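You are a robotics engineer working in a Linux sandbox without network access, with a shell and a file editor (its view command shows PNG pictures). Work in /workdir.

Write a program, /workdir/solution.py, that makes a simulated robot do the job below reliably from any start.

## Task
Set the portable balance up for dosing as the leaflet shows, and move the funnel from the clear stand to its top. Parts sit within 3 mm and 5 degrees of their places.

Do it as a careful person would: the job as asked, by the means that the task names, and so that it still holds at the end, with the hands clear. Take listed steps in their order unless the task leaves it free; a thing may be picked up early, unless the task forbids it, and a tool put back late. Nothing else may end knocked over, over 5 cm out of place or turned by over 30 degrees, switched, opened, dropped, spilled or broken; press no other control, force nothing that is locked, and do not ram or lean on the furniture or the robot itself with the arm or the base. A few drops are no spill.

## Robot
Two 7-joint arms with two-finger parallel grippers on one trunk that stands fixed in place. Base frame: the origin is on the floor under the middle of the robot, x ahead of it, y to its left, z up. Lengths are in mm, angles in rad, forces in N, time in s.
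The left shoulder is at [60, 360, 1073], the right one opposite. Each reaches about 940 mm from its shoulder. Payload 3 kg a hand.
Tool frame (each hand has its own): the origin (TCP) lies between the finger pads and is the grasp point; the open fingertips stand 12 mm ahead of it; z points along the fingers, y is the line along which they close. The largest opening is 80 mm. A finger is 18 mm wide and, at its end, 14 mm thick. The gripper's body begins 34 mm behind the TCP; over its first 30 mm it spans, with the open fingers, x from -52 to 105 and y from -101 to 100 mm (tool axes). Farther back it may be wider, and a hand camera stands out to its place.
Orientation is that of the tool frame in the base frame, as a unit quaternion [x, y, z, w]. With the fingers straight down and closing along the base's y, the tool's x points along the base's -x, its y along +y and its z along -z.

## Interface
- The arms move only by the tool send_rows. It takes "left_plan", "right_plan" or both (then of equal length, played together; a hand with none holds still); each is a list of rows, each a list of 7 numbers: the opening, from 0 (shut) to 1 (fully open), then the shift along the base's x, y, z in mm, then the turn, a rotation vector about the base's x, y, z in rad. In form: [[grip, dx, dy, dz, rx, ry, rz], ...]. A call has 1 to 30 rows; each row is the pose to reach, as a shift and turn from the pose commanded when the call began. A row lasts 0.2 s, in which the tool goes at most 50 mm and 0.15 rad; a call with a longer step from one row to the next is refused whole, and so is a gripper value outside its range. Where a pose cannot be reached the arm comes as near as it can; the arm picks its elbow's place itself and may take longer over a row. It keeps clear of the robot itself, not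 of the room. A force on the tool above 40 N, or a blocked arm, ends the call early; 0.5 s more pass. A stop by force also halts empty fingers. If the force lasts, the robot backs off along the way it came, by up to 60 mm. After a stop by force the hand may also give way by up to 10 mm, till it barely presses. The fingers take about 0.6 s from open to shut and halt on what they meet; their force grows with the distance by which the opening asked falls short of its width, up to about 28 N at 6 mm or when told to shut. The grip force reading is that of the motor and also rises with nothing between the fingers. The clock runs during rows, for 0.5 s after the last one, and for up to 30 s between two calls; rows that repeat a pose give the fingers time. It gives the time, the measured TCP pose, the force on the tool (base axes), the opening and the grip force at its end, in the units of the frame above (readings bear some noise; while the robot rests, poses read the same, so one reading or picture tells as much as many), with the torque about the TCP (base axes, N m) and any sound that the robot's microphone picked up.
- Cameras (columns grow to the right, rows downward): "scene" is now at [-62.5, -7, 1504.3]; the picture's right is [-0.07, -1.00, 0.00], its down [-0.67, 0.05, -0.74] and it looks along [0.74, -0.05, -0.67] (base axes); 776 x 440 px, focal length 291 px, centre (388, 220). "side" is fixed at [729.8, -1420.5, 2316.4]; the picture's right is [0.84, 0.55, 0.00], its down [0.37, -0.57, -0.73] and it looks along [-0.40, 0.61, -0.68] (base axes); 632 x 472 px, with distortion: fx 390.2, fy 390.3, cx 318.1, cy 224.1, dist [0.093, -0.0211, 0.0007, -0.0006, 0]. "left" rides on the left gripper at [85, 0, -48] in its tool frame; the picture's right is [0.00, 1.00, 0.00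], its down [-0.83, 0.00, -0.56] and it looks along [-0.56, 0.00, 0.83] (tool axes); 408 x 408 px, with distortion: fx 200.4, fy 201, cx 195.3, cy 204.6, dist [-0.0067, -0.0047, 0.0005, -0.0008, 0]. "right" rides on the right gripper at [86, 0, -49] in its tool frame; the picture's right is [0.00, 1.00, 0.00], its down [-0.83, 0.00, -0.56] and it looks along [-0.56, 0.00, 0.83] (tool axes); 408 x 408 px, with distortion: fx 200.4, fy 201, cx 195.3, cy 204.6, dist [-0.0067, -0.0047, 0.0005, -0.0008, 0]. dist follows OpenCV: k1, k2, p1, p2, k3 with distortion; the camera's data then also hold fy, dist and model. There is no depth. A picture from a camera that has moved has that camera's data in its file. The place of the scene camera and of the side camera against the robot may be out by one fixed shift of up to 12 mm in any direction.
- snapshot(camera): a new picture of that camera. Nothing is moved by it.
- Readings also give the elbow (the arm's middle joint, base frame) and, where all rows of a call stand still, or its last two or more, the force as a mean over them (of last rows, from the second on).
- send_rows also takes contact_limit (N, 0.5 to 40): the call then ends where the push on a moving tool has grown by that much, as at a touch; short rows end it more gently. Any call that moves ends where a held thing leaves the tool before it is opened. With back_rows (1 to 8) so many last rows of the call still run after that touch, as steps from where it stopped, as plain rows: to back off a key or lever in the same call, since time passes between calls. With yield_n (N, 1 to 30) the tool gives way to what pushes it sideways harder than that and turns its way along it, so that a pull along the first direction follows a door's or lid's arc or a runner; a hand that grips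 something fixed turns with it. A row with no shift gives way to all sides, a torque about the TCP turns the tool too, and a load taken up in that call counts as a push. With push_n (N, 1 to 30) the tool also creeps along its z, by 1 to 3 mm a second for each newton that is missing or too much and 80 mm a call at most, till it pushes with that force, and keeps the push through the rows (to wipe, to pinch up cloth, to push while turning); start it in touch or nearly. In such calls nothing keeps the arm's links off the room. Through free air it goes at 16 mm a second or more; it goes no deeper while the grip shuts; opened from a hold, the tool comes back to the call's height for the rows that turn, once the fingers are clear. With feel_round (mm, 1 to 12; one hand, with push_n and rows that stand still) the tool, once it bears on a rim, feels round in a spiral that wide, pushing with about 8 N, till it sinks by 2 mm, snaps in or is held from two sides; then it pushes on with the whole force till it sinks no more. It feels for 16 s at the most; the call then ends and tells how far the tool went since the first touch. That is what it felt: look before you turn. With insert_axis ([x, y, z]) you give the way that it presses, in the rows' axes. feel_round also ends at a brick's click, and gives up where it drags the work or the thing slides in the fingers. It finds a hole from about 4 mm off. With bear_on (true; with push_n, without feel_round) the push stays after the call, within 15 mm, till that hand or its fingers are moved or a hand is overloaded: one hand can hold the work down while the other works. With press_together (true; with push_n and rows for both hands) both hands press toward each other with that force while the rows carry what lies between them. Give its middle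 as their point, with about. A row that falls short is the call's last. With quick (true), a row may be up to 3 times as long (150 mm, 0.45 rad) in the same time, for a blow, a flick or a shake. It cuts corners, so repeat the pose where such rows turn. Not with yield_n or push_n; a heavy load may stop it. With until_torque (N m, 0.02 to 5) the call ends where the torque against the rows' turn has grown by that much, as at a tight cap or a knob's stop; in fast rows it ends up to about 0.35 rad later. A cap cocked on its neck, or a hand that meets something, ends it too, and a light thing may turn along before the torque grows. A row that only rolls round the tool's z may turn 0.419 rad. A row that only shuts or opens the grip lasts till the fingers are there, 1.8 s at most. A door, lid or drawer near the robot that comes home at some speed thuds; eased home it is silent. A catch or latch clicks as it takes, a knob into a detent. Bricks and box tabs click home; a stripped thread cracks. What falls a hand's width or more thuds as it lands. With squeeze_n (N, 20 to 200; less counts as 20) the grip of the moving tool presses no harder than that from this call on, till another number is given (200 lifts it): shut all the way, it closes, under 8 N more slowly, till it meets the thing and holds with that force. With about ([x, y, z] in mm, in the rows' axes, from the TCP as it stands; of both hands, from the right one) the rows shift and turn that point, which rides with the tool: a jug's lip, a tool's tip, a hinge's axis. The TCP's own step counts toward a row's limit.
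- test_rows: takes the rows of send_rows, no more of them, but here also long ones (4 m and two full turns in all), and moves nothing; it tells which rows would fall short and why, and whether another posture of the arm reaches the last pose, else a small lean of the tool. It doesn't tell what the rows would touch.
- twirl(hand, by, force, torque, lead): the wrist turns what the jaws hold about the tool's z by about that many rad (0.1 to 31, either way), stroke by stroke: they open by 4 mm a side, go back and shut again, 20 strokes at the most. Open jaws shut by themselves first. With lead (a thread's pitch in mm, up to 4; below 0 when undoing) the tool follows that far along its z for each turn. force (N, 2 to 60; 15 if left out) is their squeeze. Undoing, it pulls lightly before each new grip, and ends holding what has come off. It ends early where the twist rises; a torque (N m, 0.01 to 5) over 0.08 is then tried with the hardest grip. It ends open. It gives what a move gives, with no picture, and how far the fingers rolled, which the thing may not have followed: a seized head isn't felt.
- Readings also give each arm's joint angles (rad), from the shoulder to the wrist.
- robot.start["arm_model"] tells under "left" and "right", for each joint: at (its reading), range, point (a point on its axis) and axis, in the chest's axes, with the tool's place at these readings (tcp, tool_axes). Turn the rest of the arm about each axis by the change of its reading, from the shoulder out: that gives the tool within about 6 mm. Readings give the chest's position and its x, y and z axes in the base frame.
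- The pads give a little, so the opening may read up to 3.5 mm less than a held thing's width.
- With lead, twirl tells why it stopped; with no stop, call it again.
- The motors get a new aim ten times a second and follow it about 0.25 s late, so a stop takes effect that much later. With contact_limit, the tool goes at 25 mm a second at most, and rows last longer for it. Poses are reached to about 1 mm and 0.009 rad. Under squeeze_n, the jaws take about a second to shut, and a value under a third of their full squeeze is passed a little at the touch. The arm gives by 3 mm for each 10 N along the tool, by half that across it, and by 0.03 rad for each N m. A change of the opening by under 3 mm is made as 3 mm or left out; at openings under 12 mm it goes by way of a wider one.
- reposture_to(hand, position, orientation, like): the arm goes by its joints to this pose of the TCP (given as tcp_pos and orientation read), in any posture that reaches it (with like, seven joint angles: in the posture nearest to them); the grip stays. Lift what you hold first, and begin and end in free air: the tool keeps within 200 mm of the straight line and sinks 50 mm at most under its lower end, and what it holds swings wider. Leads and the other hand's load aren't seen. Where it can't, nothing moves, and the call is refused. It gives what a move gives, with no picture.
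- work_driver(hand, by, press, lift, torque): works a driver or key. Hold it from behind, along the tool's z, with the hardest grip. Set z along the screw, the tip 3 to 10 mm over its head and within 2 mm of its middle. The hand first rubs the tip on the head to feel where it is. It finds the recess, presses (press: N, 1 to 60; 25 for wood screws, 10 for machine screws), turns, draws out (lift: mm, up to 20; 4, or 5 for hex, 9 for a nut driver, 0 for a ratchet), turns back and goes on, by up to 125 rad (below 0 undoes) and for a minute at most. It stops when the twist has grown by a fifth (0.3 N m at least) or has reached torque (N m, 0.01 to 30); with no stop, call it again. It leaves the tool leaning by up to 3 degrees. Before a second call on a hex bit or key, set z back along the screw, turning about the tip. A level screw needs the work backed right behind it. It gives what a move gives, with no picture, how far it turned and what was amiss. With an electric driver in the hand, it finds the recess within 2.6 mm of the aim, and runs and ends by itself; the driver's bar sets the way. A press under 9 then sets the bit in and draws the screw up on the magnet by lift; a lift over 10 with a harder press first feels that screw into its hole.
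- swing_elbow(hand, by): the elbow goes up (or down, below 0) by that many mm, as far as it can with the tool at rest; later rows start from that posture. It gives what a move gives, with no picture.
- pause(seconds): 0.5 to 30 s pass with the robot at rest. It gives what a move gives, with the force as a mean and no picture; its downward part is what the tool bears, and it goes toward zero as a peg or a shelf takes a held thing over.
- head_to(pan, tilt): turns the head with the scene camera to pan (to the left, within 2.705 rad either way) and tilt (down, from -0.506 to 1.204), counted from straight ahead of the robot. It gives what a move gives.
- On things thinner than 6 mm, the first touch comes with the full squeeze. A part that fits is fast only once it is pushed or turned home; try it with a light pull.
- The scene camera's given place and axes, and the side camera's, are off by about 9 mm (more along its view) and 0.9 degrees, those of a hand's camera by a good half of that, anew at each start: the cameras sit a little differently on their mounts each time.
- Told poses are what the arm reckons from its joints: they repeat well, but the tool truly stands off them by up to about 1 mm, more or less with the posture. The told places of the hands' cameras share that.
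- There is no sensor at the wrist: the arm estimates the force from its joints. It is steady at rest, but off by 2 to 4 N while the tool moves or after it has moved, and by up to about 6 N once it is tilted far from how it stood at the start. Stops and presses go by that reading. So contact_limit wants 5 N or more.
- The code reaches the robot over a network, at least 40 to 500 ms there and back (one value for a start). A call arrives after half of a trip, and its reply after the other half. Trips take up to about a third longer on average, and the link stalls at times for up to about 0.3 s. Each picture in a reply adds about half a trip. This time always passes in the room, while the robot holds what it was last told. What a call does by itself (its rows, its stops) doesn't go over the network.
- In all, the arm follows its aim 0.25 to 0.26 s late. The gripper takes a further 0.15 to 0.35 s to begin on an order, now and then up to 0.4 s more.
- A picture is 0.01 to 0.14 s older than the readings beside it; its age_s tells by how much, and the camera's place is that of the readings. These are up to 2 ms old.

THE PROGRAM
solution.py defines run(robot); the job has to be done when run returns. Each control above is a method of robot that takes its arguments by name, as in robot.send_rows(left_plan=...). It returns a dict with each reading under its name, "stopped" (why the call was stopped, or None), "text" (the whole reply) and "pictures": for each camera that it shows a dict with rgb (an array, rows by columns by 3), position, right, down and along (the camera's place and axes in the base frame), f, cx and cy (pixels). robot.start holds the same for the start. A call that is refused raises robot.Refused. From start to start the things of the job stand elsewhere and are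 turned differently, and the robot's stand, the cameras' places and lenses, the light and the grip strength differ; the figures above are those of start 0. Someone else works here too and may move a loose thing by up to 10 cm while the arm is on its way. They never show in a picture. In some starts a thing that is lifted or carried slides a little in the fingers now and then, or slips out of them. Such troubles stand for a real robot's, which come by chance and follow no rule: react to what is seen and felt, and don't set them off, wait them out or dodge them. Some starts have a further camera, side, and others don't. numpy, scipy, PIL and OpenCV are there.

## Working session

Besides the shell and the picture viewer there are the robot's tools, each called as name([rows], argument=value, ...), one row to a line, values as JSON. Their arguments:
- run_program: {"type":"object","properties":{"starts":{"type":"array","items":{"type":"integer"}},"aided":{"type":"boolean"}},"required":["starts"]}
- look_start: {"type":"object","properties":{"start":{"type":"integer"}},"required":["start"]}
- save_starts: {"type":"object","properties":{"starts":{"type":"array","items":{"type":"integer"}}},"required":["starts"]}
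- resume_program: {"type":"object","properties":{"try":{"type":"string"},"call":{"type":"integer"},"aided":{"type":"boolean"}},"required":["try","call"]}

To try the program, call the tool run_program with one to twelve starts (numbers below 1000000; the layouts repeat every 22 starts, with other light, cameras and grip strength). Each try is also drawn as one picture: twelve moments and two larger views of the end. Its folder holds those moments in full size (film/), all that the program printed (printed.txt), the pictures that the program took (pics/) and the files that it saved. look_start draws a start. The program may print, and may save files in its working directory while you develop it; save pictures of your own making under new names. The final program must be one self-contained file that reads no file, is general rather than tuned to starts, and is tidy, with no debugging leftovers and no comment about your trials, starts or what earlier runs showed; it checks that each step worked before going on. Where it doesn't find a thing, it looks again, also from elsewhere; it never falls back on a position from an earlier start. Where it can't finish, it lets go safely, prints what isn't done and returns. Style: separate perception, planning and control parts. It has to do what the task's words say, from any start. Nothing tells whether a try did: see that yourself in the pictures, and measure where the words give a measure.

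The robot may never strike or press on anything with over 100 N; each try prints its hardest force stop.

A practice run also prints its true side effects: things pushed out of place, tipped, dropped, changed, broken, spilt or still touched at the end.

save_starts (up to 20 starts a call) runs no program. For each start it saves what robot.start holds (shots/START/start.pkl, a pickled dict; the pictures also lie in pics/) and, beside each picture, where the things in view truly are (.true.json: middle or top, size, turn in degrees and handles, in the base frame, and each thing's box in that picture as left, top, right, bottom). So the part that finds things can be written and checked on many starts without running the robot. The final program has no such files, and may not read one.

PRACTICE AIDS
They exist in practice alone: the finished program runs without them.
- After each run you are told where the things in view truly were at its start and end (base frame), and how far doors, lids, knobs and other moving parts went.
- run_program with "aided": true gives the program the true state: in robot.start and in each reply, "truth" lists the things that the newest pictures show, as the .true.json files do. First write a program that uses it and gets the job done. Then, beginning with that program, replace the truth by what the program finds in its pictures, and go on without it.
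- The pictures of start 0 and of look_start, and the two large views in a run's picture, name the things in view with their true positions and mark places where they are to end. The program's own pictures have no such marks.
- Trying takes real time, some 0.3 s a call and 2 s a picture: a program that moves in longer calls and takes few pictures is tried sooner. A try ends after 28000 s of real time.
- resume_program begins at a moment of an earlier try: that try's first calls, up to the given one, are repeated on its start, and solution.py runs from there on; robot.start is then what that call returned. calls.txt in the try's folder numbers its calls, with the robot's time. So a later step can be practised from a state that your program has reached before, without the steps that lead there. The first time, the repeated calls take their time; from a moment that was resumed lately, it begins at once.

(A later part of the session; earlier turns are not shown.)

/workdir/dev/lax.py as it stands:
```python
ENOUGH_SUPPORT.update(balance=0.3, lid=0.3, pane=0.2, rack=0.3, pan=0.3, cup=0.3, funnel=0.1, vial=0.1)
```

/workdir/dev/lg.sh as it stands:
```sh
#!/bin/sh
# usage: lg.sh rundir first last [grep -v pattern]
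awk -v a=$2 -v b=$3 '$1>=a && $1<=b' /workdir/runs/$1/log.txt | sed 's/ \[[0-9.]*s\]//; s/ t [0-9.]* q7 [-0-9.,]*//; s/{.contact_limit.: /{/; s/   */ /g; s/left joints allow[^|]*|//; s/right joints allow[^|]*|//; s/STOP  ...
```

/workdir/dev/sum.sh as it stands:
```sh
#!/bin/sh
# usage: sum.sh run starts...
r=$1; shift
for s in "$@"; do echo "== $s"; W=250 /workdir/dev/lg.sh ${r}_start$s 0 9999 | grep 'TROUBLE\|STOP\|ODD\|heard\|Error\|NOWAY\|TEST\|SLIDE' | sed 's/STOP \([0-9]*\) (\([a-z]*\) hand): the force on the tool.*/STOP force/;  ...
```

run_program(starts=[21], aided=true)

```text
start 21: the program ran to its end; ended at 625 s after 379 calls; force stops 0; side effects: none; picture: runs/023_start21/film.png
truly, at the start (base frame, mm): black vial pan middle [607.0, -105.0, 738.0], turned -106.0 degrees; dosing vial middle [604.0, -284.0, 753.0], turned -95.0 degrees; glass pane middle [691.0, 292.0, 782.0], turned 15.0 degrees; glass pane middle [701.0, 253.0, 782.0], turned 15.0 degrees; glass pane middle [711.0, 214.0, 782.0], turned 15.0 degrees; glass pane middle [722.0, 176.0, 782.0], turned 15.0 degrees; shield lid middle [932.0, 215.0, 740.0], turned -99.0 degrees; black funnel cup middle [822.0, -199.0, 810.0], turned -94.0 degrees; powder funnel middle [817.0, -269.0, 795.0], turned -94.0 degrees; pane rack middle [706.0, 234.0, 739.0], turned -75.0 degrees; clear stand middle [819.0, -235.0, 767.0], turned -94.0 degrees; portable balance middle [780.0, -50.0, 798.0], turned -90.0 degrees
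truly, at the end (base frame, mm): black vial pan middle [781.0, -25.0, 787.0], turned -89.0 degrees; dosing vial middle [781.0, -25.0, 816.0], turned -79.0 degrees; glass pane middle [835.0, -10.0, 820.0], turned -74.0 degrees; glass pane middle [797.0, -80.0, 820.0], turned 16.0 degrees; glass pane middle [726.0, -42.0, 820.0], turned -74.0 degrees; glass pane middle [764.0, 29.0, 820.0], turned 16.0 degrees; shield lid middle [780.0, -26.0, 880.0], turned -74.0 degrees; black funnel cup middle [781.0, -26.0, 896.0], turned -130.0 degrees; powder funnel middle [781.0, -26.0, 894.0], turned -94.0 degrees; pane rack middle [706.0, 235.0, 739.0], turned -75.0 degrees; clear stand middle [820.0, -237.0, 767.0], turned -95.0 degrees
```

```bash
cd /workdir && dev/sum.sh 023 21
```

```text
== 21
310 try_travel NOWAY right [ 806. -263.9 961.8] [95.7 45.9 0.2] -> [ 822.6 -199.8 910.1] [37.5 10. 0. ]
```

```bash
cd /workdir && ls && wc -l src/*.py dev/lax.py dev/trace.py && cat src/h_job.py
```

```text
__pycache__
dev
pics
runs
shots
solution.py
src
start0
truth.py
v
  143 src/a_geometry.py
  117 src/b_shapes_core.py
  151 src/c_shapes.py
  166 src/d_perception_core.py
  161 src/e_fit.py
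  142 src/e_scene.py
   96 src/f_planning_core.py
  232 src/f_planning_more.py
  100 src/g_control.py
  323 src/h_job.py
    1 dev/lax.py
   86 dev/trace.py
 1718 total
# ======================================================================================
# The job
# ======================================================================================

# Each look of a survey: the point aimed at (x, and y toward the arm's own side), the distance, the
# heading (toward that side) and the pitch.
SURVEYS = (((740, 230, 400, 0, 20), (770, 90, 400, -35, 34), (760, 130, 340, -85, 38),
            (790, 170, 400, -140, 14), (780, 260, 330, -185, 4), (690, 210, 330, -185, 22)),
           ((680, 330, 300, -180, 10), (860, 320, 360, -10, 40), (860, 130, 380, -25, 42), (660, 80, 340, -40, 20)))
ARRIVAL_GAP, HOVER_GAP = 24.0, 5.0
# Where a part is tried, one place after the other, till it enters its seat: ahead and to the left.
SIDESTEPS = ((0, 0), (1.3, 0), (-1.3, 0), (0, 1.2), (0, -1.2), (2.5, 0), (-2.5, 0), (0, 0))
STANDS_ALONE = (PAN, VIAL, LID, CUP)
POST_SQUEEZE = 12.0
ATTEMPTS = 5


class Job:
    def __init__(self, robot):
        self.robot = robot
        self.arms = [Arm(robot, side) for side in SIDE_SIGN]
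        self.scene = Scene()
        self.balance_home = None

    def partner(self, arm):
        return self.arms[1 - self.arms.index(arm)]

    def arms_by_nearness(self, thing):
        return sorted(self.arms, key=lambda arm: np.linalg.norm(arm.reach.shoulder - thing.position))

    # ---- moving and looking

    def look(self, arm):
        picture = self.robot.snapshot(camera=arm.side)["pictures"][arm.side]
        blockers = [Thing(hand_shape(round(arm.width), False), arm.pose), *self.partner(arm).bodies()]
        return View(arm.side, picture, self.scene.mounts[arm.side], blockers)

    def try_travel(self, arm, pose):
        """Takes the arm to the pose, if there is a clear way that it can follow."""
        pace = (28, 6) if arm.load else (42, 7.5)
        arm.aim = arm.pose
        paths = clear_paths(arm.reach, arm.aim, pose, max(arm.width, arm.opening), arm.load,
                            self.scene.obstacles(), self.partner(arm).bodies(), *pace)
        path = next(filter(arm.can_follow, itertools.islice(paths, 12)), None)
        if path and not drive({arm: path + path[-1:]}):
            raise Trouble(f"the {arm.side} arm was stopped on its way")
        return path is not None

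    def travel(self, arm, pose):
        """Takes the arm to the pose. Tells whether the other arm could stay where it was."""
        if self.try_travel(arm, pose):
            return True
        self.park(self.partner(arm))
        if not self.try_travel(arm, pose):
            raise Trouble(f"no clear way for the {arm.side} arm")
        return False

    def park(self, arm):
        if not self.try_travel(arm, frame((500, arm.reach.sign * 330, self.scene.bench + 300), tool_turn(0, 0))):
            raise Trouble(f"no clear way back for the {arm.side} arm")

    def survey(self, arm, looks):
        views, sign = [], arm.reach.sign
        arm.opening = FULL_OPENING
        for x, y, away, heading, pitch in looks:
            self.travel(arm, looking_at(np.array([x, sign * y, self.scene.bench]), away, sign * heading, pitch))
            views.append(self.look(arm))
        self.park(arm)
        return views

    def find_everything(self):
        views = []
        for looks in SURVEYS:
            for arm in self.arms:
                views += self.survey(arm, looks)
            self.scene.calibrate(views)
            if all([self.scene.seek(views, thing) for thing in list(self.scene.unfound)]):
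                self.balance_home = self.scene.balance.pose
                return
        raise Trouble("could not find the " + ", ".join(thing.shape.name for thing in self.scene.unfound))

    def find_again(self, arm, thing, views):
        """Seeks a thing that is not where it was: in the views at hand, then from elsewhere."""
        thing = self.scene.rack if thing.shape is PANE else thing
        if self.scene.seek(views, thing):
            return
        self.rise(arm)
        self.park(self.partner(arm))
        for looks in SURVEYS:
            for seeker in (arm, self.partner(arm)):
                if self.scene.seek(self.survey(seeker, looks), thing):
                    return
        raise Trouble(f"could not find the {thing.shape.name}")

    def rise(self, arm):
        """Goes straight up till the fingertips, or the foot of what they hold, are over everything loose."""
        lowest = (arm.pose @ arm.load.in_hand)[2, 3] if arm.load else arm.pose[2, 3] - 15
        by = max(self.scene.bench + CRUISING_HEIGHT - lowest, 0)
        if by > 1:
            arm.move_to(raised(arm.aim, by), 20, None)

    # ---- the balance

    def bring_balance_into_reach(self):
        """Slides the balance a little by its two front posts, if a pane's slots are out of reach."""
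        scene, balance = self.scene, self.scene.balance
        reach = self.arms_by_nearness(scene.waiting[PANE][0])[0].reach
        spare = pane_reach(reach, balance.pose)
        if spare > AMPLE_REACH - 8:
            return
        beside = [thing for thing in scene.obstacles(balance, *scene.seated.values()) if thing.shape is not BENCH]
        goal = plan_balance_move(reach, balance, self.balance_home, beside)
        if pane_reach(reach, goal) < max(spare + 5, AMPLE_REACH - 8 if scene.waiting[PAN] else SPARE_REACH):
            return
        grasps = {arm: post_grasp(arm.reach.sign, 15) for arm in self.arms}
        for arm, grasp in grasps.items():
            self.rise(arm)
            self.park(arm)
        for arm, grasp in grasps.items():
            arm.opening = 36
            self.travel(arm, raised(balance.pose @ grasp, 60))
        views = [self.look(arm) for arm in self.arms]
        if not scene.confirm(views, balance):
            raise Trouble("the balance is not where it was")
        drive({arm: arm.reach.line(arm.aim, raised(balance.pose @ grasp, 30), 10) for arm, grasp in grasps.items()})
        if not drive({arm: arm.reach.line(arm.aim, balance.pose @ grasp, 4) for arm, grasp in grasps.items()},
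                     GENTLE_CONTACT):
            raise Trouble("a finger met something at the balance's posts")
        for arm in self.arms:
            arm.opening = POST_SQUEEZE
        drive({arm: [arm.aim] * 5 for arm in self.arms})
        for _ in range(ATTEMPTS):
            steps = sliding(balance.pose, goal, 4)
            arrived = drive({arm: [step @ grasp for step in steps] for arm, grasp in grasps.items()}, 25)
            scene.move(balance, balance_between(*[arm.pose for arm in self.arms], balance.position[2]))
            if arrived:
                break
        for arm in self.arms:
            arm.opening = 36
        drive({arm: [arm.aim] * 5 for arm in self.arms})
        drive({arm: arm.reach.line(arm.aim, raised(arm.aim, 60), 12) for arm in self.arms})
        views = [self.look(arm) for arm in self.arms]
        if not scene.confirm(views, balance):
            self.find_again(self.arms[0], balance, views)
        for arm in self.arms:
            self.park(arm)

    # ---- one part

    def choose_transfer(self, seat):
        """A transfer of a part to the seat or else halfway to it, and whether it goes the whole way."""
        scene, reaches = self.scene, [arm.reach for arm in self.arms]
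        parts, place = scene.waiting[seat.part], scene.place_of(seat)
        direct = best_transfer(reaches, parts, place, scene)
        cost = direct.cost if direct else np.inf
        if cost > AWKWARD and seat.part in STANDS_ALONE:
            halfway = plan_halfway(reaches, parts[0], place, scene, cost - 4)
            if halfway:
                return halfway, False
        if not direct:
            raise Trouble(f"the {seat.part.name} or its place is out of reach")
        return direct, True

    def post_observer(self, arm, transfer, seat):
        """Sets the other hand's camera where it sees the part enter its seat."""
        observer, scene = self.partner(arm), self.scene
        hover = raised(transfer.goal, seat.depth + HOVER_GAP)
        poses = [pose @ transfer.grasp for pose in (hover, transfer.goal, transfer.source,
                                                    raised(transfer.source, CRUISING_HEIGHT))]
        worker = [body for pose in poses for body in arm_bodies(arm.reach, pose, GRIPS[seat.part].opening)]
        sights = apply(hover, np.vstack([solid.skin for solid in seat.part.solids]))
        sights = sights[sights[:, 2] < poses[0][2, 3] - 10]
        posts = view_poses(observer.reach, hover[:3, 3], arm.reach.angles(poses[0])[0], sights, scene.obstacles(),
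                           worker + arm.bodies())
        observer.opening = FULL_OPENING
        if not any(self.try_travel(observer, post) for post in itertools.islice(posts, 10)):
            raise Trouble("no place to watch from")

    def sight(self, arm, part):
        if not self.scene.confirm([self.look(arm)], part):
            raise Trouble(f"the {part.shape.name} is not where it was")

    def go_over(self, arm, transfer):
        part, grip = transfer.part, GRIPS[transfer.part.shape]
        part.pose, arm.opening = transfer.source, grip.opening
        cruising = self.scene.bench + CRUISING_HEIGHT - part.position[2] - grip.tips
        self.travel(arm, raised(part.pose @ transfer.grasp, max(cruising, part.shape.height - grip.tips + 30)))

    def pick_up(self, arm, transfer):
        """Takes the part from above, looking at it again and again on the way down."""
        scene, part, grip = self.scene, transfer.part, GRIPS[transfer.part.shape]
        just_over = part.shape.height - grip.tips + 10
        self.sight(arm, part)
        arm.move_to(raised(part.pose @ transfer.grasp, just_over), 15, None)
        self.sight(arm, part)
        arm.settle(raised(part.pose @ transfer.grasp, just_over))
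        arm.move_to(raised(arm.aim, -just_over), 4, GENTLE_CONTACT)
        self.sight(arm, part)
        load = Load(part, inverse(transfer.grasp), inverse(arm.pose) @ part.pose)
        transfer.source = part.pose = arm.pose @ load.in_hand
        arm.set_opening(0)
        if not grip.is_met_by(arm.width):
            raise Trouble(f"the {part.shape.name} was not between the fingers")
        scene.waiting[part.shape].remove(part)
        arm.load = load
        arm.move_to(raised(arm.aim, 30), 5)
        self.rise(arm)

    def line_up(self, arm, seat, aside):
        """Brings the held part just over its seat, as both cameras see it, and then aside by a little."""
        scene, load = self.scene, arm.load
        for _ in range(5):
            views = [self.look(arm), self.look(self.partner(arm))]
            if not scene.measure_held(views, load, arm.pose, seat):
                raise Trouble(f"the {seat.part.name} is not in the hand as it should be")
            hover = raised(nearest_like(seat.part, scene.place_of(seat), load.thing.pose), seat.depth + HOVER_GAP)
            hover = shifted(hover, turn(Z, arm.reach.angles(arm.pose)[0])[:, :2] @ aside)
            miss = twist_between(load.thing.pose, hover)
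            if np.less(sizes(miss * (1, 1, 0.3, 1, 1, 1)), seat.play).all():
                break
            arm.settle(hover @ inverse(load.in_hand))

    def put_in(self, arm, transfer, seat):
        """Carries the held part to its seat and lowers it in."""
        scene, load = self.scene, arm.load

        def height():
            return (arm.pose @ load.in_hand)[2, 3] - scene.place_of(seat)[2, 3]

        arrival = raised(nearest_like(seat.part, scene.place_of(seat), transfer.goal), seat.depth + ARRIVAL_GAP)
        high = raised(arrival, max(scene.bench + CRUISING_HEIGHT - arrival[2, 3], 0))
        if not self.travel(arm, high @ inverse(load.in_hand)):
            self.post_observer(arm, transfer, seat)
        arm.move_to(arrival @ inverse(load.in_hand))
        for aside in SIDESTEPS:
            self.line_up(arm, seat, aside)
            top = arm.aim
            if arm.feel_to(raised(top, -min(height(), HOVER_GAP + 8)), 1.5) and height() > 1:
                arm.feel_to(raised(arm.aim, -height()), 3, 10)
            if height() < min(seat.depth / 2.4, 5):
                return
            arm.move_to(top)
        raise Trouble(f"the {seat.part.name} would not go in")

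    def set_down(self, arm, place):
        """Puts the held part down by feel, where it waits again."""
        in_hand = arm.load.in_hand
        self.rise(arm)
        self.travel(arm, raised(place, self.scene.bench + CRUISING_HEIGHT - place[2, 3]) @ inverse(in_hand))
        arm.move_to(raised(place, 60) @ inverse(in_hand), 15, None)
        for aside in SIDESTEPS:
            arm.settle(shifted(raised(place, 30), place[:3, :2] @ aside) @ inverse(in_hand))
            arm.feel_to(raised(arm.aim, -30), 3)
            if (arm.pose @ in_hand)[2, 3] < place[2, 3] + 12:
                break
        part = self.let_go(arm)
        part.pose = upright((*part.position[:2], place[2, 3]), yaw_of(part.pose))
        self.scene.waiting[part.shape].append(part)
        self.rise(arm)

    def let_go(self, arm):
        """Opens the fingers and draws them off the part, which is handed back."""
        load, arm.load = arm.load, None
        part, grip = load.thing, GRIPS[load.thing.shape]
        part.pose = arm.pose @ load.in_hand
        arm.set_opening(grip.opening)
        arm.feel_to(raised(arm.aim, part.shape.height - grip.tips + 35), 5, FIRM_CONTACT)
        return part

    def recover(self, arm, transfer):
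        """Frees the hand after a step went wrong, and finds out where the part is now."""
        scene, part = self.scene, transfer.part
        if arm.load and not arm.lost_load:
            self.set_down(arm, transfer.source)
        arm.load = None
        if part not in scene.waiting[part.shape]:
            part.pose = transfer.source
            scene.waiting[part.shape].append(part)
        arm.set_opening(GRIPS[part.shape].opening)
        self.rise(arm)
        self.find_again(arm, part, [self.look(arm)])

    def mount(self, seat):
        for _ in range(ATTEMPTS):
            transfer, whole_way = self.choose_transfer(seat)
            arm = next(arm for arm in self.arms if arm.reach is transfer.reach)
            try:
                self.go_over(arm, transfer)
                if not whole_way:
                    self.park(self.partner(arm))
                    self.pick_up(arm, transfer)
                    self.set_down(arm, transfer.goal)
                    continue
                self.post_observer(arm, transfer, seat)
                self.pick_up(arm, transfer)
                self.put_in(arm, transfer, seat)
                part = self.let_go(arm)
            except Trouble as trouble:
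                print(f"Trying again, as {trouble}.")
                self.recover(arm, transfer)
                continue
            miss = self.scene.measure_seated([self.look(arm), self.look(self.partner(arm))], part, seat)
            self.scene.seated[seat] = part
            self.rise(arm)
            return
        raise Trouble(f"could not take the {seat.part.name}")

    def do(self):
        self.find_everything()
        for seat in SEATS:
            if self.scene.waiting[PANE] and seat.part is not VIAL:
                self.bring_balance_into_reach()
            self.mount(seat)
        for arm in self.arms:
            self.park(arm)


def run(robot):
    job = Job(robot)
    try:
        job.do()
    except Trouble as trouble:
        print("Stopped:", trouble)
```

```bash
cd /workdir && cat src/a_geometry.py src/b_shapes_core.py src/c_shapes.py
```

```text
"""Sets a portable balance up for dosing, in the order of its leaflet.

The pan goes on the spindle, the vial into the pan, the four panes between the posts, the lid on
the posts, the black cup into the lid's collar and the funnel into the cup.

The file has five parts: geometry, the shapes of the things, perception, planning and control,
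followed by the job itself. Lengths are in mm, angles in degrees and forces in N. A pose is a 4 x 4
matrix in the robot's base frame.
"""
import functools
import heapq
import itertools
from dataclasses import dataclass

import cv2
import numpy as np
from scipy.linalg import block_diag
from scipy.ndimage import gaussian_filter1d, maximum_filter
from scipy.spatial import ConvexHull
from scipy.spatial.transform import Rotation

# ======================================================================================
# Geometry
# ======================================================================================

X, Y, Z = np.eye(3)


def unit(v):
    v = np.asarray(v, float)
    return v / np.maximum(np.linalg.norm(v, axis=-1, keepdims=True), 1e-12)


def turn(axis, degrees):
    return Rotation.from_rotvec(np.radians(degrees) * unit(axis)).as_matrix()


def rotvec(rotation):
    return Rotation.from_matrix(rotation).as_rotvec()


def frame(position=(0, 0, 0), rotation=np.eye(3)):
    pose = np.eye(4)
    pose[:3, :3], pose[:3, 3] = rotation, position
    return pose


def upright(position, yaw=0.0):
    return frame(position, turn(Z, yaw))


def inverse(pose):
    return frame(-pose[:3, :3].T @ pose[:3, 3], pose[:3, :3].T)


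def apply(pose, points):
    return np.asarray(points, float) @ pose[:3, :3].T + pose[:3, 3]


def shifted(pose, by):
    return frame(pose[:3, 3] + by, pose[:3, :3])


def raised(pose, by):
    return shifted(pose, by * Z)


def nudged(pose, twist):
    """The pose shifted by twist[:3] and turned about its origin by twist[3:] (rad), in its own axes."""
    return pose @ frame(twist[:3], Rotation.from_rotvec(twist[3:]).as_matrix())


def twist_between(pose, other):
    step = inverse(pose) @ other
    return np.r_[step[:3, 3], rotvec(step[:3, :3])]


def sizes(twist):
    """How far a twist shifts and how far it turns."""
    return np.linalg.norm(twist[:3]), np.degrees(np.linalg.norm(twist[3:]))


def yaw_of(pose):
    return np.degrees(np.arctan2(pose[1, 0], pose[0, 0]))


def lean_of(pose):
    return np.degrees(np.arccos(np.clip(pose[2, 2], -1, 1)))


def wrap(degrees, period=360.0):
    return (degrees + period / 2) % period - period / 2


def distance(pose, other):
    return np.linalg.norm(pose[:3, 3] - other[:3, 3])


class Solid:
    """A convex body, given by its corners."""

    def __init__(self, corners):
        self.corners = np.asarray(corners, float)
        self.hull = ConvexHull(self.corners)
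        planes = np.unique(self.hull.equations.round(4), axis=0)
        self.normals, self.offsets = planes[:, :3], planes[:, 3]
        self.centre = (self.corners.min(0) + self.corners.max(0)) / 2
        self.radius = np.linalg.norm(self.corners - self.centre, axis=1).max()

    def gap(self, points):
        """A lower bound of each point's distance from the body; below zero inside it."""
        return (points @ self.normals.T + self.offsets).max(axis=1)

    def cuts(self, starts, ends, grown=0.0):
        """Whether each line from start to end passes through the body, grown on all sides."""
        a = starts @ self.normals.T + self.offsets - grown
        b = ends @ self.normals.T + self.offsets - grown
        crossing = a / np.where(a == b, 1e-12, a - b)
        enter = np.where((a > 0) & (b <= 0), crossing, 0).max(axis=1)
        leave = np.where((a <= 0) & (b > 0), crossing, 1).min(axis=1)
        return (enter < leave) & ~((a > 0) & (b > 0)).any(axis=1)

    def skin(self):
        """Points all over the surface."""
        spacing, points = np.clip(self.radius / 14, 5, 14), []
        for a, b, c in self.corners[self.hull.simplices]:
            n = int(2 * max(map(np.linalg.norm, (a - b, b - c, c - a))) / spacing) + 1
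            i, j = np.nonzero(np.add.outer(np.arange(n + 1), np.arange(n + 1)) <= n)
            points.append(a + np.outer(i / n, b - a) + np.outer(j / n, c - a))
        points = np.vstack([self.corners] + points)
        _, first = np.unique(np.floor(points / spacing), axis=0, return_index=True)
        return points[first]


def box(xs, ys, zs):
    return Solid(list(itertools.product(xs, ys, zs)))


def drum(*profile):
    """A convex solid of revolution about z; the profile lists (radius, height)."""
    angles = np.linspace(0, 2 * np.pi, 16, endpoint=False)
    return Solid([(r * np.cos(a), r * np.sin(a), z) for r, z in profile for a in angles])


# ======================================================================================
# Shapes
# ======================================================================================

# What sets an edge off in a picture: any change, or the thing's being darker, lighter,
# greener or redder than what lies beside it.
ANY, DARK, LIGHT, GREEN, RED = range(5)

EDGE = np.dtype([("point", float, 3), ("tangent", float, 3), ("outward", float, 3),
                 ("faces", float, (2, 3)), ("cue", int), ("width", float), ("outline", bool)])
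EDGE_SPACING = 3.0


def edge_points(points, tangent, outward, faces, cue, width, outline):
    edges = np.zeros(len(points), EDGE)
    edges["point"], edges["tangent"], edges["outward"] = points, unit(tangent), unit(outward)
    edges["faces"][:, 0], edges["faces"][:, 1] = faces
    edges["cue"], edges["width"], edges["outline"] = cue, width, outline
    return edges


def moved(edges, pose):
    edges = edges.copy()
    edges["point"] = apply(pose, edges["point"])
    for key in ("tangent", "outward", "faces"):
        edges[key] = edges[key] @ pose[:3, :3].T
    return edges


def along(a, b):
    a, b = np.asarray(a, float), np.asarray(b, float)
    n = max(1, round(np.linalg.norm(b - a) / EDGE_SPACING))
    return a + np.outer((np.arange(n) + 0.5) / n, b - a), b - a


def corner(a, b, face, other_face, cue):
    """A straight edge between two faces, which counts where it is part of the outline."""
    return edge_points(*along(a, b), np.add(face, other_face), (face, other_face), cue, 0, True)


def border(a, b, face, outward, cue):
    """The straight border of a patch on a face."""
    return edge_points(*along(a, b), outward, (face, face), cue, 0, False)


def stripe(a, b, face, width, cue):
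    """A narrow straight line on a face, or in free air if the face is zero."""
    return edge_points(*along(a, b), Z, (face, face), cue, width, False)


def ring(radius, height, face, cue, width=0.0, outline=False, inward=False):
    """A circle about z on a level face (1 up, -1 down, 0 in glass)."""
    angles = np.linspace(0, 2 * np.pi, round(2 * np.pi * radius / 2.0), endpoint=False)
    radial = np.c_[np.cos(angles), np.sin(angles), 0 * angles]
    outward = radial + face * Z if outline else -radial if inward else radial
    return edge_points(radius * radial + height * Z, np.cross(Z, radial), outward,
                       (face * Z, radial if outline else face * Z), cue, width, outline)


def hoop(radius, height, upper, cue, width=0.0):
    """The upper (1) or lower (-1) border of a band round a wall about z, or a line round that wall."""
    edges = ring(radius, height, 0, cue, width)
    edges["faces"] = edges["outward"][:, None]
    edges["outward"] = upper * Z
    return edges


def wall_outline(low, high, cue, eye):
    """The two lines along which the eye grazes a round wall between two (radius, height) points."""
    (r0, z0), (r1, z1) = low, high
    grazing = (r0 + (eye[2] - z0) * (r1 - r0) / (z1 - z0)) / max(np.hypot(eye[0], eye[1]), 1e-6)
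    if abs(grazing) > 0.97:
        return []
    lines = []
    for sign in (1, -1):
        angle = np.arctan2(eye[1], eye[0]) + sign * np.arccos(grazing)
        radial = np.array([np.cos(angle), np.sin(angle), 0])
        lines.append(border(r0 * radial + z0 * Z, r1 * radial + z1 * Z, 0 * Z, radial, cue))
    return lines


class Shape:
    """What a thing looks like and the room that it takes, in its own frame (z up from its foot).

    The marks are the few level edges by which it is sought from above. It looks the same after a
    turn by the period, which is zero for a round thing."""

    def __init__(self, name, solids, edges=(), walls=(), marks=(), opaque=True, period=360):
        self.name, self.solids, self.walls = name, solids, walls
        self.edges, self.marks = (np.concatenate([np.zeros(0, EDGE), *e]) for e in (edges, marks))
        self.opaque, self.period = opaque, period
        self.corners = np.vstack([solid.corners for solid in solids])
        self.height = self.corners[:, 2].max()
        self.centres = np.array([solid.centre for solid in solids])
        self.radii = np.array([solid.radius for solid in solids])

    def edges_seen_from(self, eye):
        edges = np.concatenate([self.edges] + [line for wall in self.walls
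                                               for line in wall_outline(*wall, eye)])
        sight = unit(eye - edges["point"])
        facing = np.einsum("nfk,nk->nf", edges["faces"], sight)
        in_air = ~edges["faces"].any(axis=(1, 2))
        on_outline = (facing.max(axis=1) > 0) & (facing.min(axis=1) < 0)
        edges = edges[np.where(edges["outline"], on_outline, in_air | (facing[:, 0] > 0.2))]
        if self.opaque and len(edges):
            sight = unit(eye - edges["point"])
            starts = edges["point"] + 1.0 * sight
            behind = edges["point"] + 1.5 * edges["outward"] - 2.0 * sight
            hidden = np.zeros(len(edges), bool)
            for solid in self.solids:
                hidden |= solid.cuts(starts, eye[None], -0.4)
                if not self.period:
                    hidden |= edges["outline"] & solid.cuts(behind, behind - 100 * sight)
            edges = edges[~hidden]
        return edges
SIDES = ((X, Y), (Y, -X), (-X, -Y), (-Y, X))
DECK, POST_TOP, POST_INNER, POST_OUTER, SLOT = 45.7, 146.0, 49.2, 63.2, 57.1
RACK_SLOTS = [frame((0, y, 8.0)) for y in (-60, -20, 20, 60)]


def balance_shape():
    """The origin lies under the spindle, and the display is on the side of -x."""
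    body = [(x, k * y, z) for k in (-1, 1) for x, y, z in
            ((-136, 76, 0), (76, 76, 0), (-136, 74, 19), (76, 76, 25), (-76, 70, 43), (-68, 70, DECK),
             (70, 70, DECK))]
    solids, edges = [Solid(body)], []
    faces = ((POST_OUTER, 1), (POST_INNER, -1))
    for u, v in SIDES:
        solids.append(Solid([a * u + b * v + z * Z for a, _ in faces for b, _ in faces
                             for z in (DECK, POST_TOP)]))
        for (a, out_a), (b, out_b) in itertools.product(faces, faces):
            foot = a * u + b * v
            edges.append(corner(foot + (DECK + 2) * Z, foot + (POST_TOP - 3) * Z, out_a * u, out_b * v, DARK))
        for p, q in ((u, v), (v, u)):
            foot = SLOT * p + POST_INNER * q
            edges.append(stripe(foot + (DECK + 4) * Z, foot + (POST_TOP - 8) * Z, -q, 4, DARK))
    tray = [border(47.2 * u - 40 * v + DECK * Z, 47.2 * u + 40 * v + DECK * Z, Z, u, DARK) for u, v in SIDES]
    high, low, left, right = np.array([-86.95, 0, 39.65]), np.array([-112.35, 0, 29.7]), 57.3 * Y, -13.3 * Y
    up = unit(high - low)
    sides = ((high + left, high + right, up), (low + left, low + right, -up),
             (high + left, low + left, Y), (high + right, low + right, -Y))
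    display = [border(a, b, np.cross(up, Y), outward, DARK) for a, b, outward in sides]
    green = [border((a - 2 * outward) * (1, 1, 0) + 35 * Z, (b - 2 * outward) * (1, 1, 0) + 35 * Z, Z,
                    outward, GREEN) for a, b, outward in sides]
    return Shape("balance", solids, edges + tray + display + [ring(12.8, 47, 1, ANY)], marks=green + tray)


def pan_shape():
    """Its glossy wall fades into the ground when seen steeply, so the foot counts only from the side."""
    foot = hoop(27.8, 0.6, -1, DARK)
    foot["faces"] = unit(foot["faces"] - 0.25 * Z)
    return Shape("pan", [drum((28, 0), (28, 13)), drum((16.5, 13), (16.5, 26))],
                 [foot, ring(27.65, 12.7, 1, DARK, outline=True), ring(15.9, 26, 1, DARK, outline=True),
                  hoop(14.2, 26, 1, LIGHT)],
                 [((27.8, 2), (27.8, 12), DARK), ((16.5, 15), (16.5, 25), DARK)],
                 [ring(28.5, 7, 1, DARK)], period=0)


def vial_shape():
    rim = ring(8.75, 57.3, 1, LIGHT, width=2.5)
    return Shape("vial", [drum((12.4, 0), (12.4, 39), (9.5, 57))],
                 [rim, ring(7.5, 57.3, 1, LIGHT, inward=True), hoop(12.4, 35.3, 1, ANY),
                  hoop(12.4, 19.7, -1, ANY), hoop(11.5, 0.5, -1, ANY)],
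                 [((12.2, 3), (12.2, 17), ANY), ((12.5, 21), (12.5, 34), ANY),
                  ((12.3, 39), (9.3, 47), ANY), ((9.3, 48), (9.3, 56), ANY)],
                 [rim], opaque=False, period=0)


def pane_shape():
    """The pane spans x and z. Its green edges show from outside, and through the glass from either side."""
    edges = []
    for k, z in ((-1, 1.1), (1, 96.9)):
        edges += [stripe((-51, 0, z), (51, 0, z), face, 3.5, GREEN) for face in (k * Z, Y, -Y)]
        edges += [stripe((k * 52.8, 0, 5), (k * 52.8, 0, 93), face, 2.5, GREEN) for face in (k * X, Y, -Y)]
        edges += 4 * [border((j * 53, 0, z - 1), (j * 53, 0, z + 1), face, j * X, GREEN)
                      for j in (-1, 1) for face in (Y, -Y)]
    top = stripe((-51, 0, 96.9), (51, 0, 96.9), Z, 3.5, GREEN)
    return Shape("pane", [box((-53, 53), (-1.5, 1.5), (0, 98))], edges, marks=[top], opaque=False, period=180)


def rack_shape():
    """The panes stand across y."""
    edges, marks = [], []
    for (u, v), (out, half) in zip(SIDES, 2 * ((42, 82), (84, 40))):
        a, b = out * u - half * v, out * u + half * v
        edges += [corner(a + 6.3 * Z, b + 6.3 * Z, Z, u, DARK), corner(a, b, -Z, u, DARK)]
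        marks.append(border(a + 3 * Z, b + 3 * Z, Z, u, DARK))
    return Shape("rack", [box((-42, 42), (-84, 84), (0, 6.3)), box((-36, 36), (-68, 68), (6.3, 28))],
                 edges, marks=marks, period=180)


def lid_shape():
    lines, edges = [], [ring(24.5, 28.9, 1, LIGHT), ring(17.4, 28.9, 1, DARK)]
    for u, v in SIDES:
        middle, rim = 59.15 * u + 12.8 * Z, 67.9 * u + 12.8 * Z
        lines.append(stripe(middle - 50 * v, middle + 50 * v, Z, 3.5, RED))
        edges.append(corner(rim - 66 * v, rim + 66 * v, Z, u, ANY))
    return Shape("lid", [box((-68, 68), (-68, 68), (0, 12.8)), drum((24.5, 13), (24.5, 29))],
                 lines + edges, marks=lines, period=90)


def cup_shape():
    return Shape("cup", [drum((17, 0), (17, 20)), drum((24, 20), (24, 42))],
                 [ring(23.75, 42, 1, DARK, outline=True), ring(23.75, 20, -1, DARK, outline=True),
                  ring(16.5, 0.8, -1, DARK, outline=True)],
                 [((23.75, 21), (23.75, 41), DARK), ((16.85, 4), (16.85, 19), DARK)],
                 [ring(25, 32, 1, DARK)], period=0)


def funnel_shape():
    rim = ring(27.1, 91.8, 1, LIGHT, width=2.0)
    return Shape("funnel", [drum((5, 0), (5, 42)), drum((5, 42), (28, 86), (28, 92))],
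                 [rim, hoop(27.3, 89.3, -1, LIGHT), *2 * [hoop(5, 0.2, -1, ANY)]],
                 [((5, 2), (5, 36), ANY), ((6.6, 45), (24.9, 80), DARK)], [rim], opaque=False, period=0)


@functools.cache
def hand_shape(opening, whole=True):
    """The gripper in the tool frame: whole, or only those parts that its own camera can see."""
    body = [(j * x, k * 102, z) for x, z in ((14, -34), (24, -45), (31, -75), (31, -126))
            for j in (-1, 1) for k in (-1, 1)]
    solids = [Solid(body)]
    if whole:
        solids += [box((-52, -28), (-16, 16), (-92, -52)), box((70, 105), (-16, 16), (-70, -34)),
                   box((28, 70), (-6, 6), (-62, -48)), drum((52, -126), (52, -280))]
    for k in (-1, 1):
        for sections in (((9, 0, 14, 12), (9, 0, 15, -6)), ((9, 5, 16, -6), (11, 9, 27, -34))):
            solids.append(Solid([(j * x, k * (opening / 2 + y), z) for x, *ys, z in sections
                                 for j in (-1, 1) for y in ys]))
    return Shape("hand", solids)


BALANCE, PAN, VIAL, PANE = balance_shape(), pan_shape(), vial_shape(), pane_shape()
LID, CUP, FUNNEL, RACK = lid_shape(), cup_shape(), funnel_shape(), rack_shape()
STAND = Shape("stand", [box((-72, 72), (-38, 38), (0, 84))], opaque=False)
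FOREARM = Shape("forearm", [drum((45, -60), (75, -25), (70, 400))])

BENCH = Shape("bench", [box((450, 1400), (-1200, 1200), (-200, 0))], opaque=False)
BACK_OF_BENCH = Shape("back of the bench", [box((1020, 1400), (-1200, 1200), (0, 400))], opaque=False)

# The height of each thing's foot over the bench while it waits for its turn.
WAITING_HEIGHT = {BALANCE: 0, RACK: 0, LID: 0, PAN: 0, CUP: 64, FUNNEL: 24, VIAL: 0}


@dataclass(eq=False)
class Seat:
    """A part's place on its holder. It enters from straight above, over the given depth, when it is
    lined up within the play (mm and degrees)."""
    name: str
    part: Shape
    holder: Shape
    pose: np.ndarray
    depth: float
    play: tuple


SEATS = [Seat("the pan on the spindle", PAN, BALANCE, upright((0, 0, 49)), 6, (0.6, 1.5)),
         Seat("the vial in the pan", VIAL, PAN, upright((0, 0, 14)), 12, (0.9, 1.5)),
         *[Seat(f"the {name} pane in its slots", PANE, BALANCE,
                upright((0, 0, DECK), yaw) @ upright((SLOT, 0, 0), 90), POST_TOP - DECK, (0.8, 0.7))
           for name, yaw in (("back", 0), ("right", -90), ("front", 180), ("left", 90))],
         Seat("the lid on the posts", LID, BALANCE, upright((0, 0, 140)), 6, (0.8, 0.8)),
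         Seat("the cup in the lid's collar", CUP, LID, upright((0, 0, 10)), 19, (0.8, 1.5)),
         Seat("the funnel in the cup", FUNNEL, CUP, upright((0, 0, -27)), 69, (1.5, 2.0))]
```

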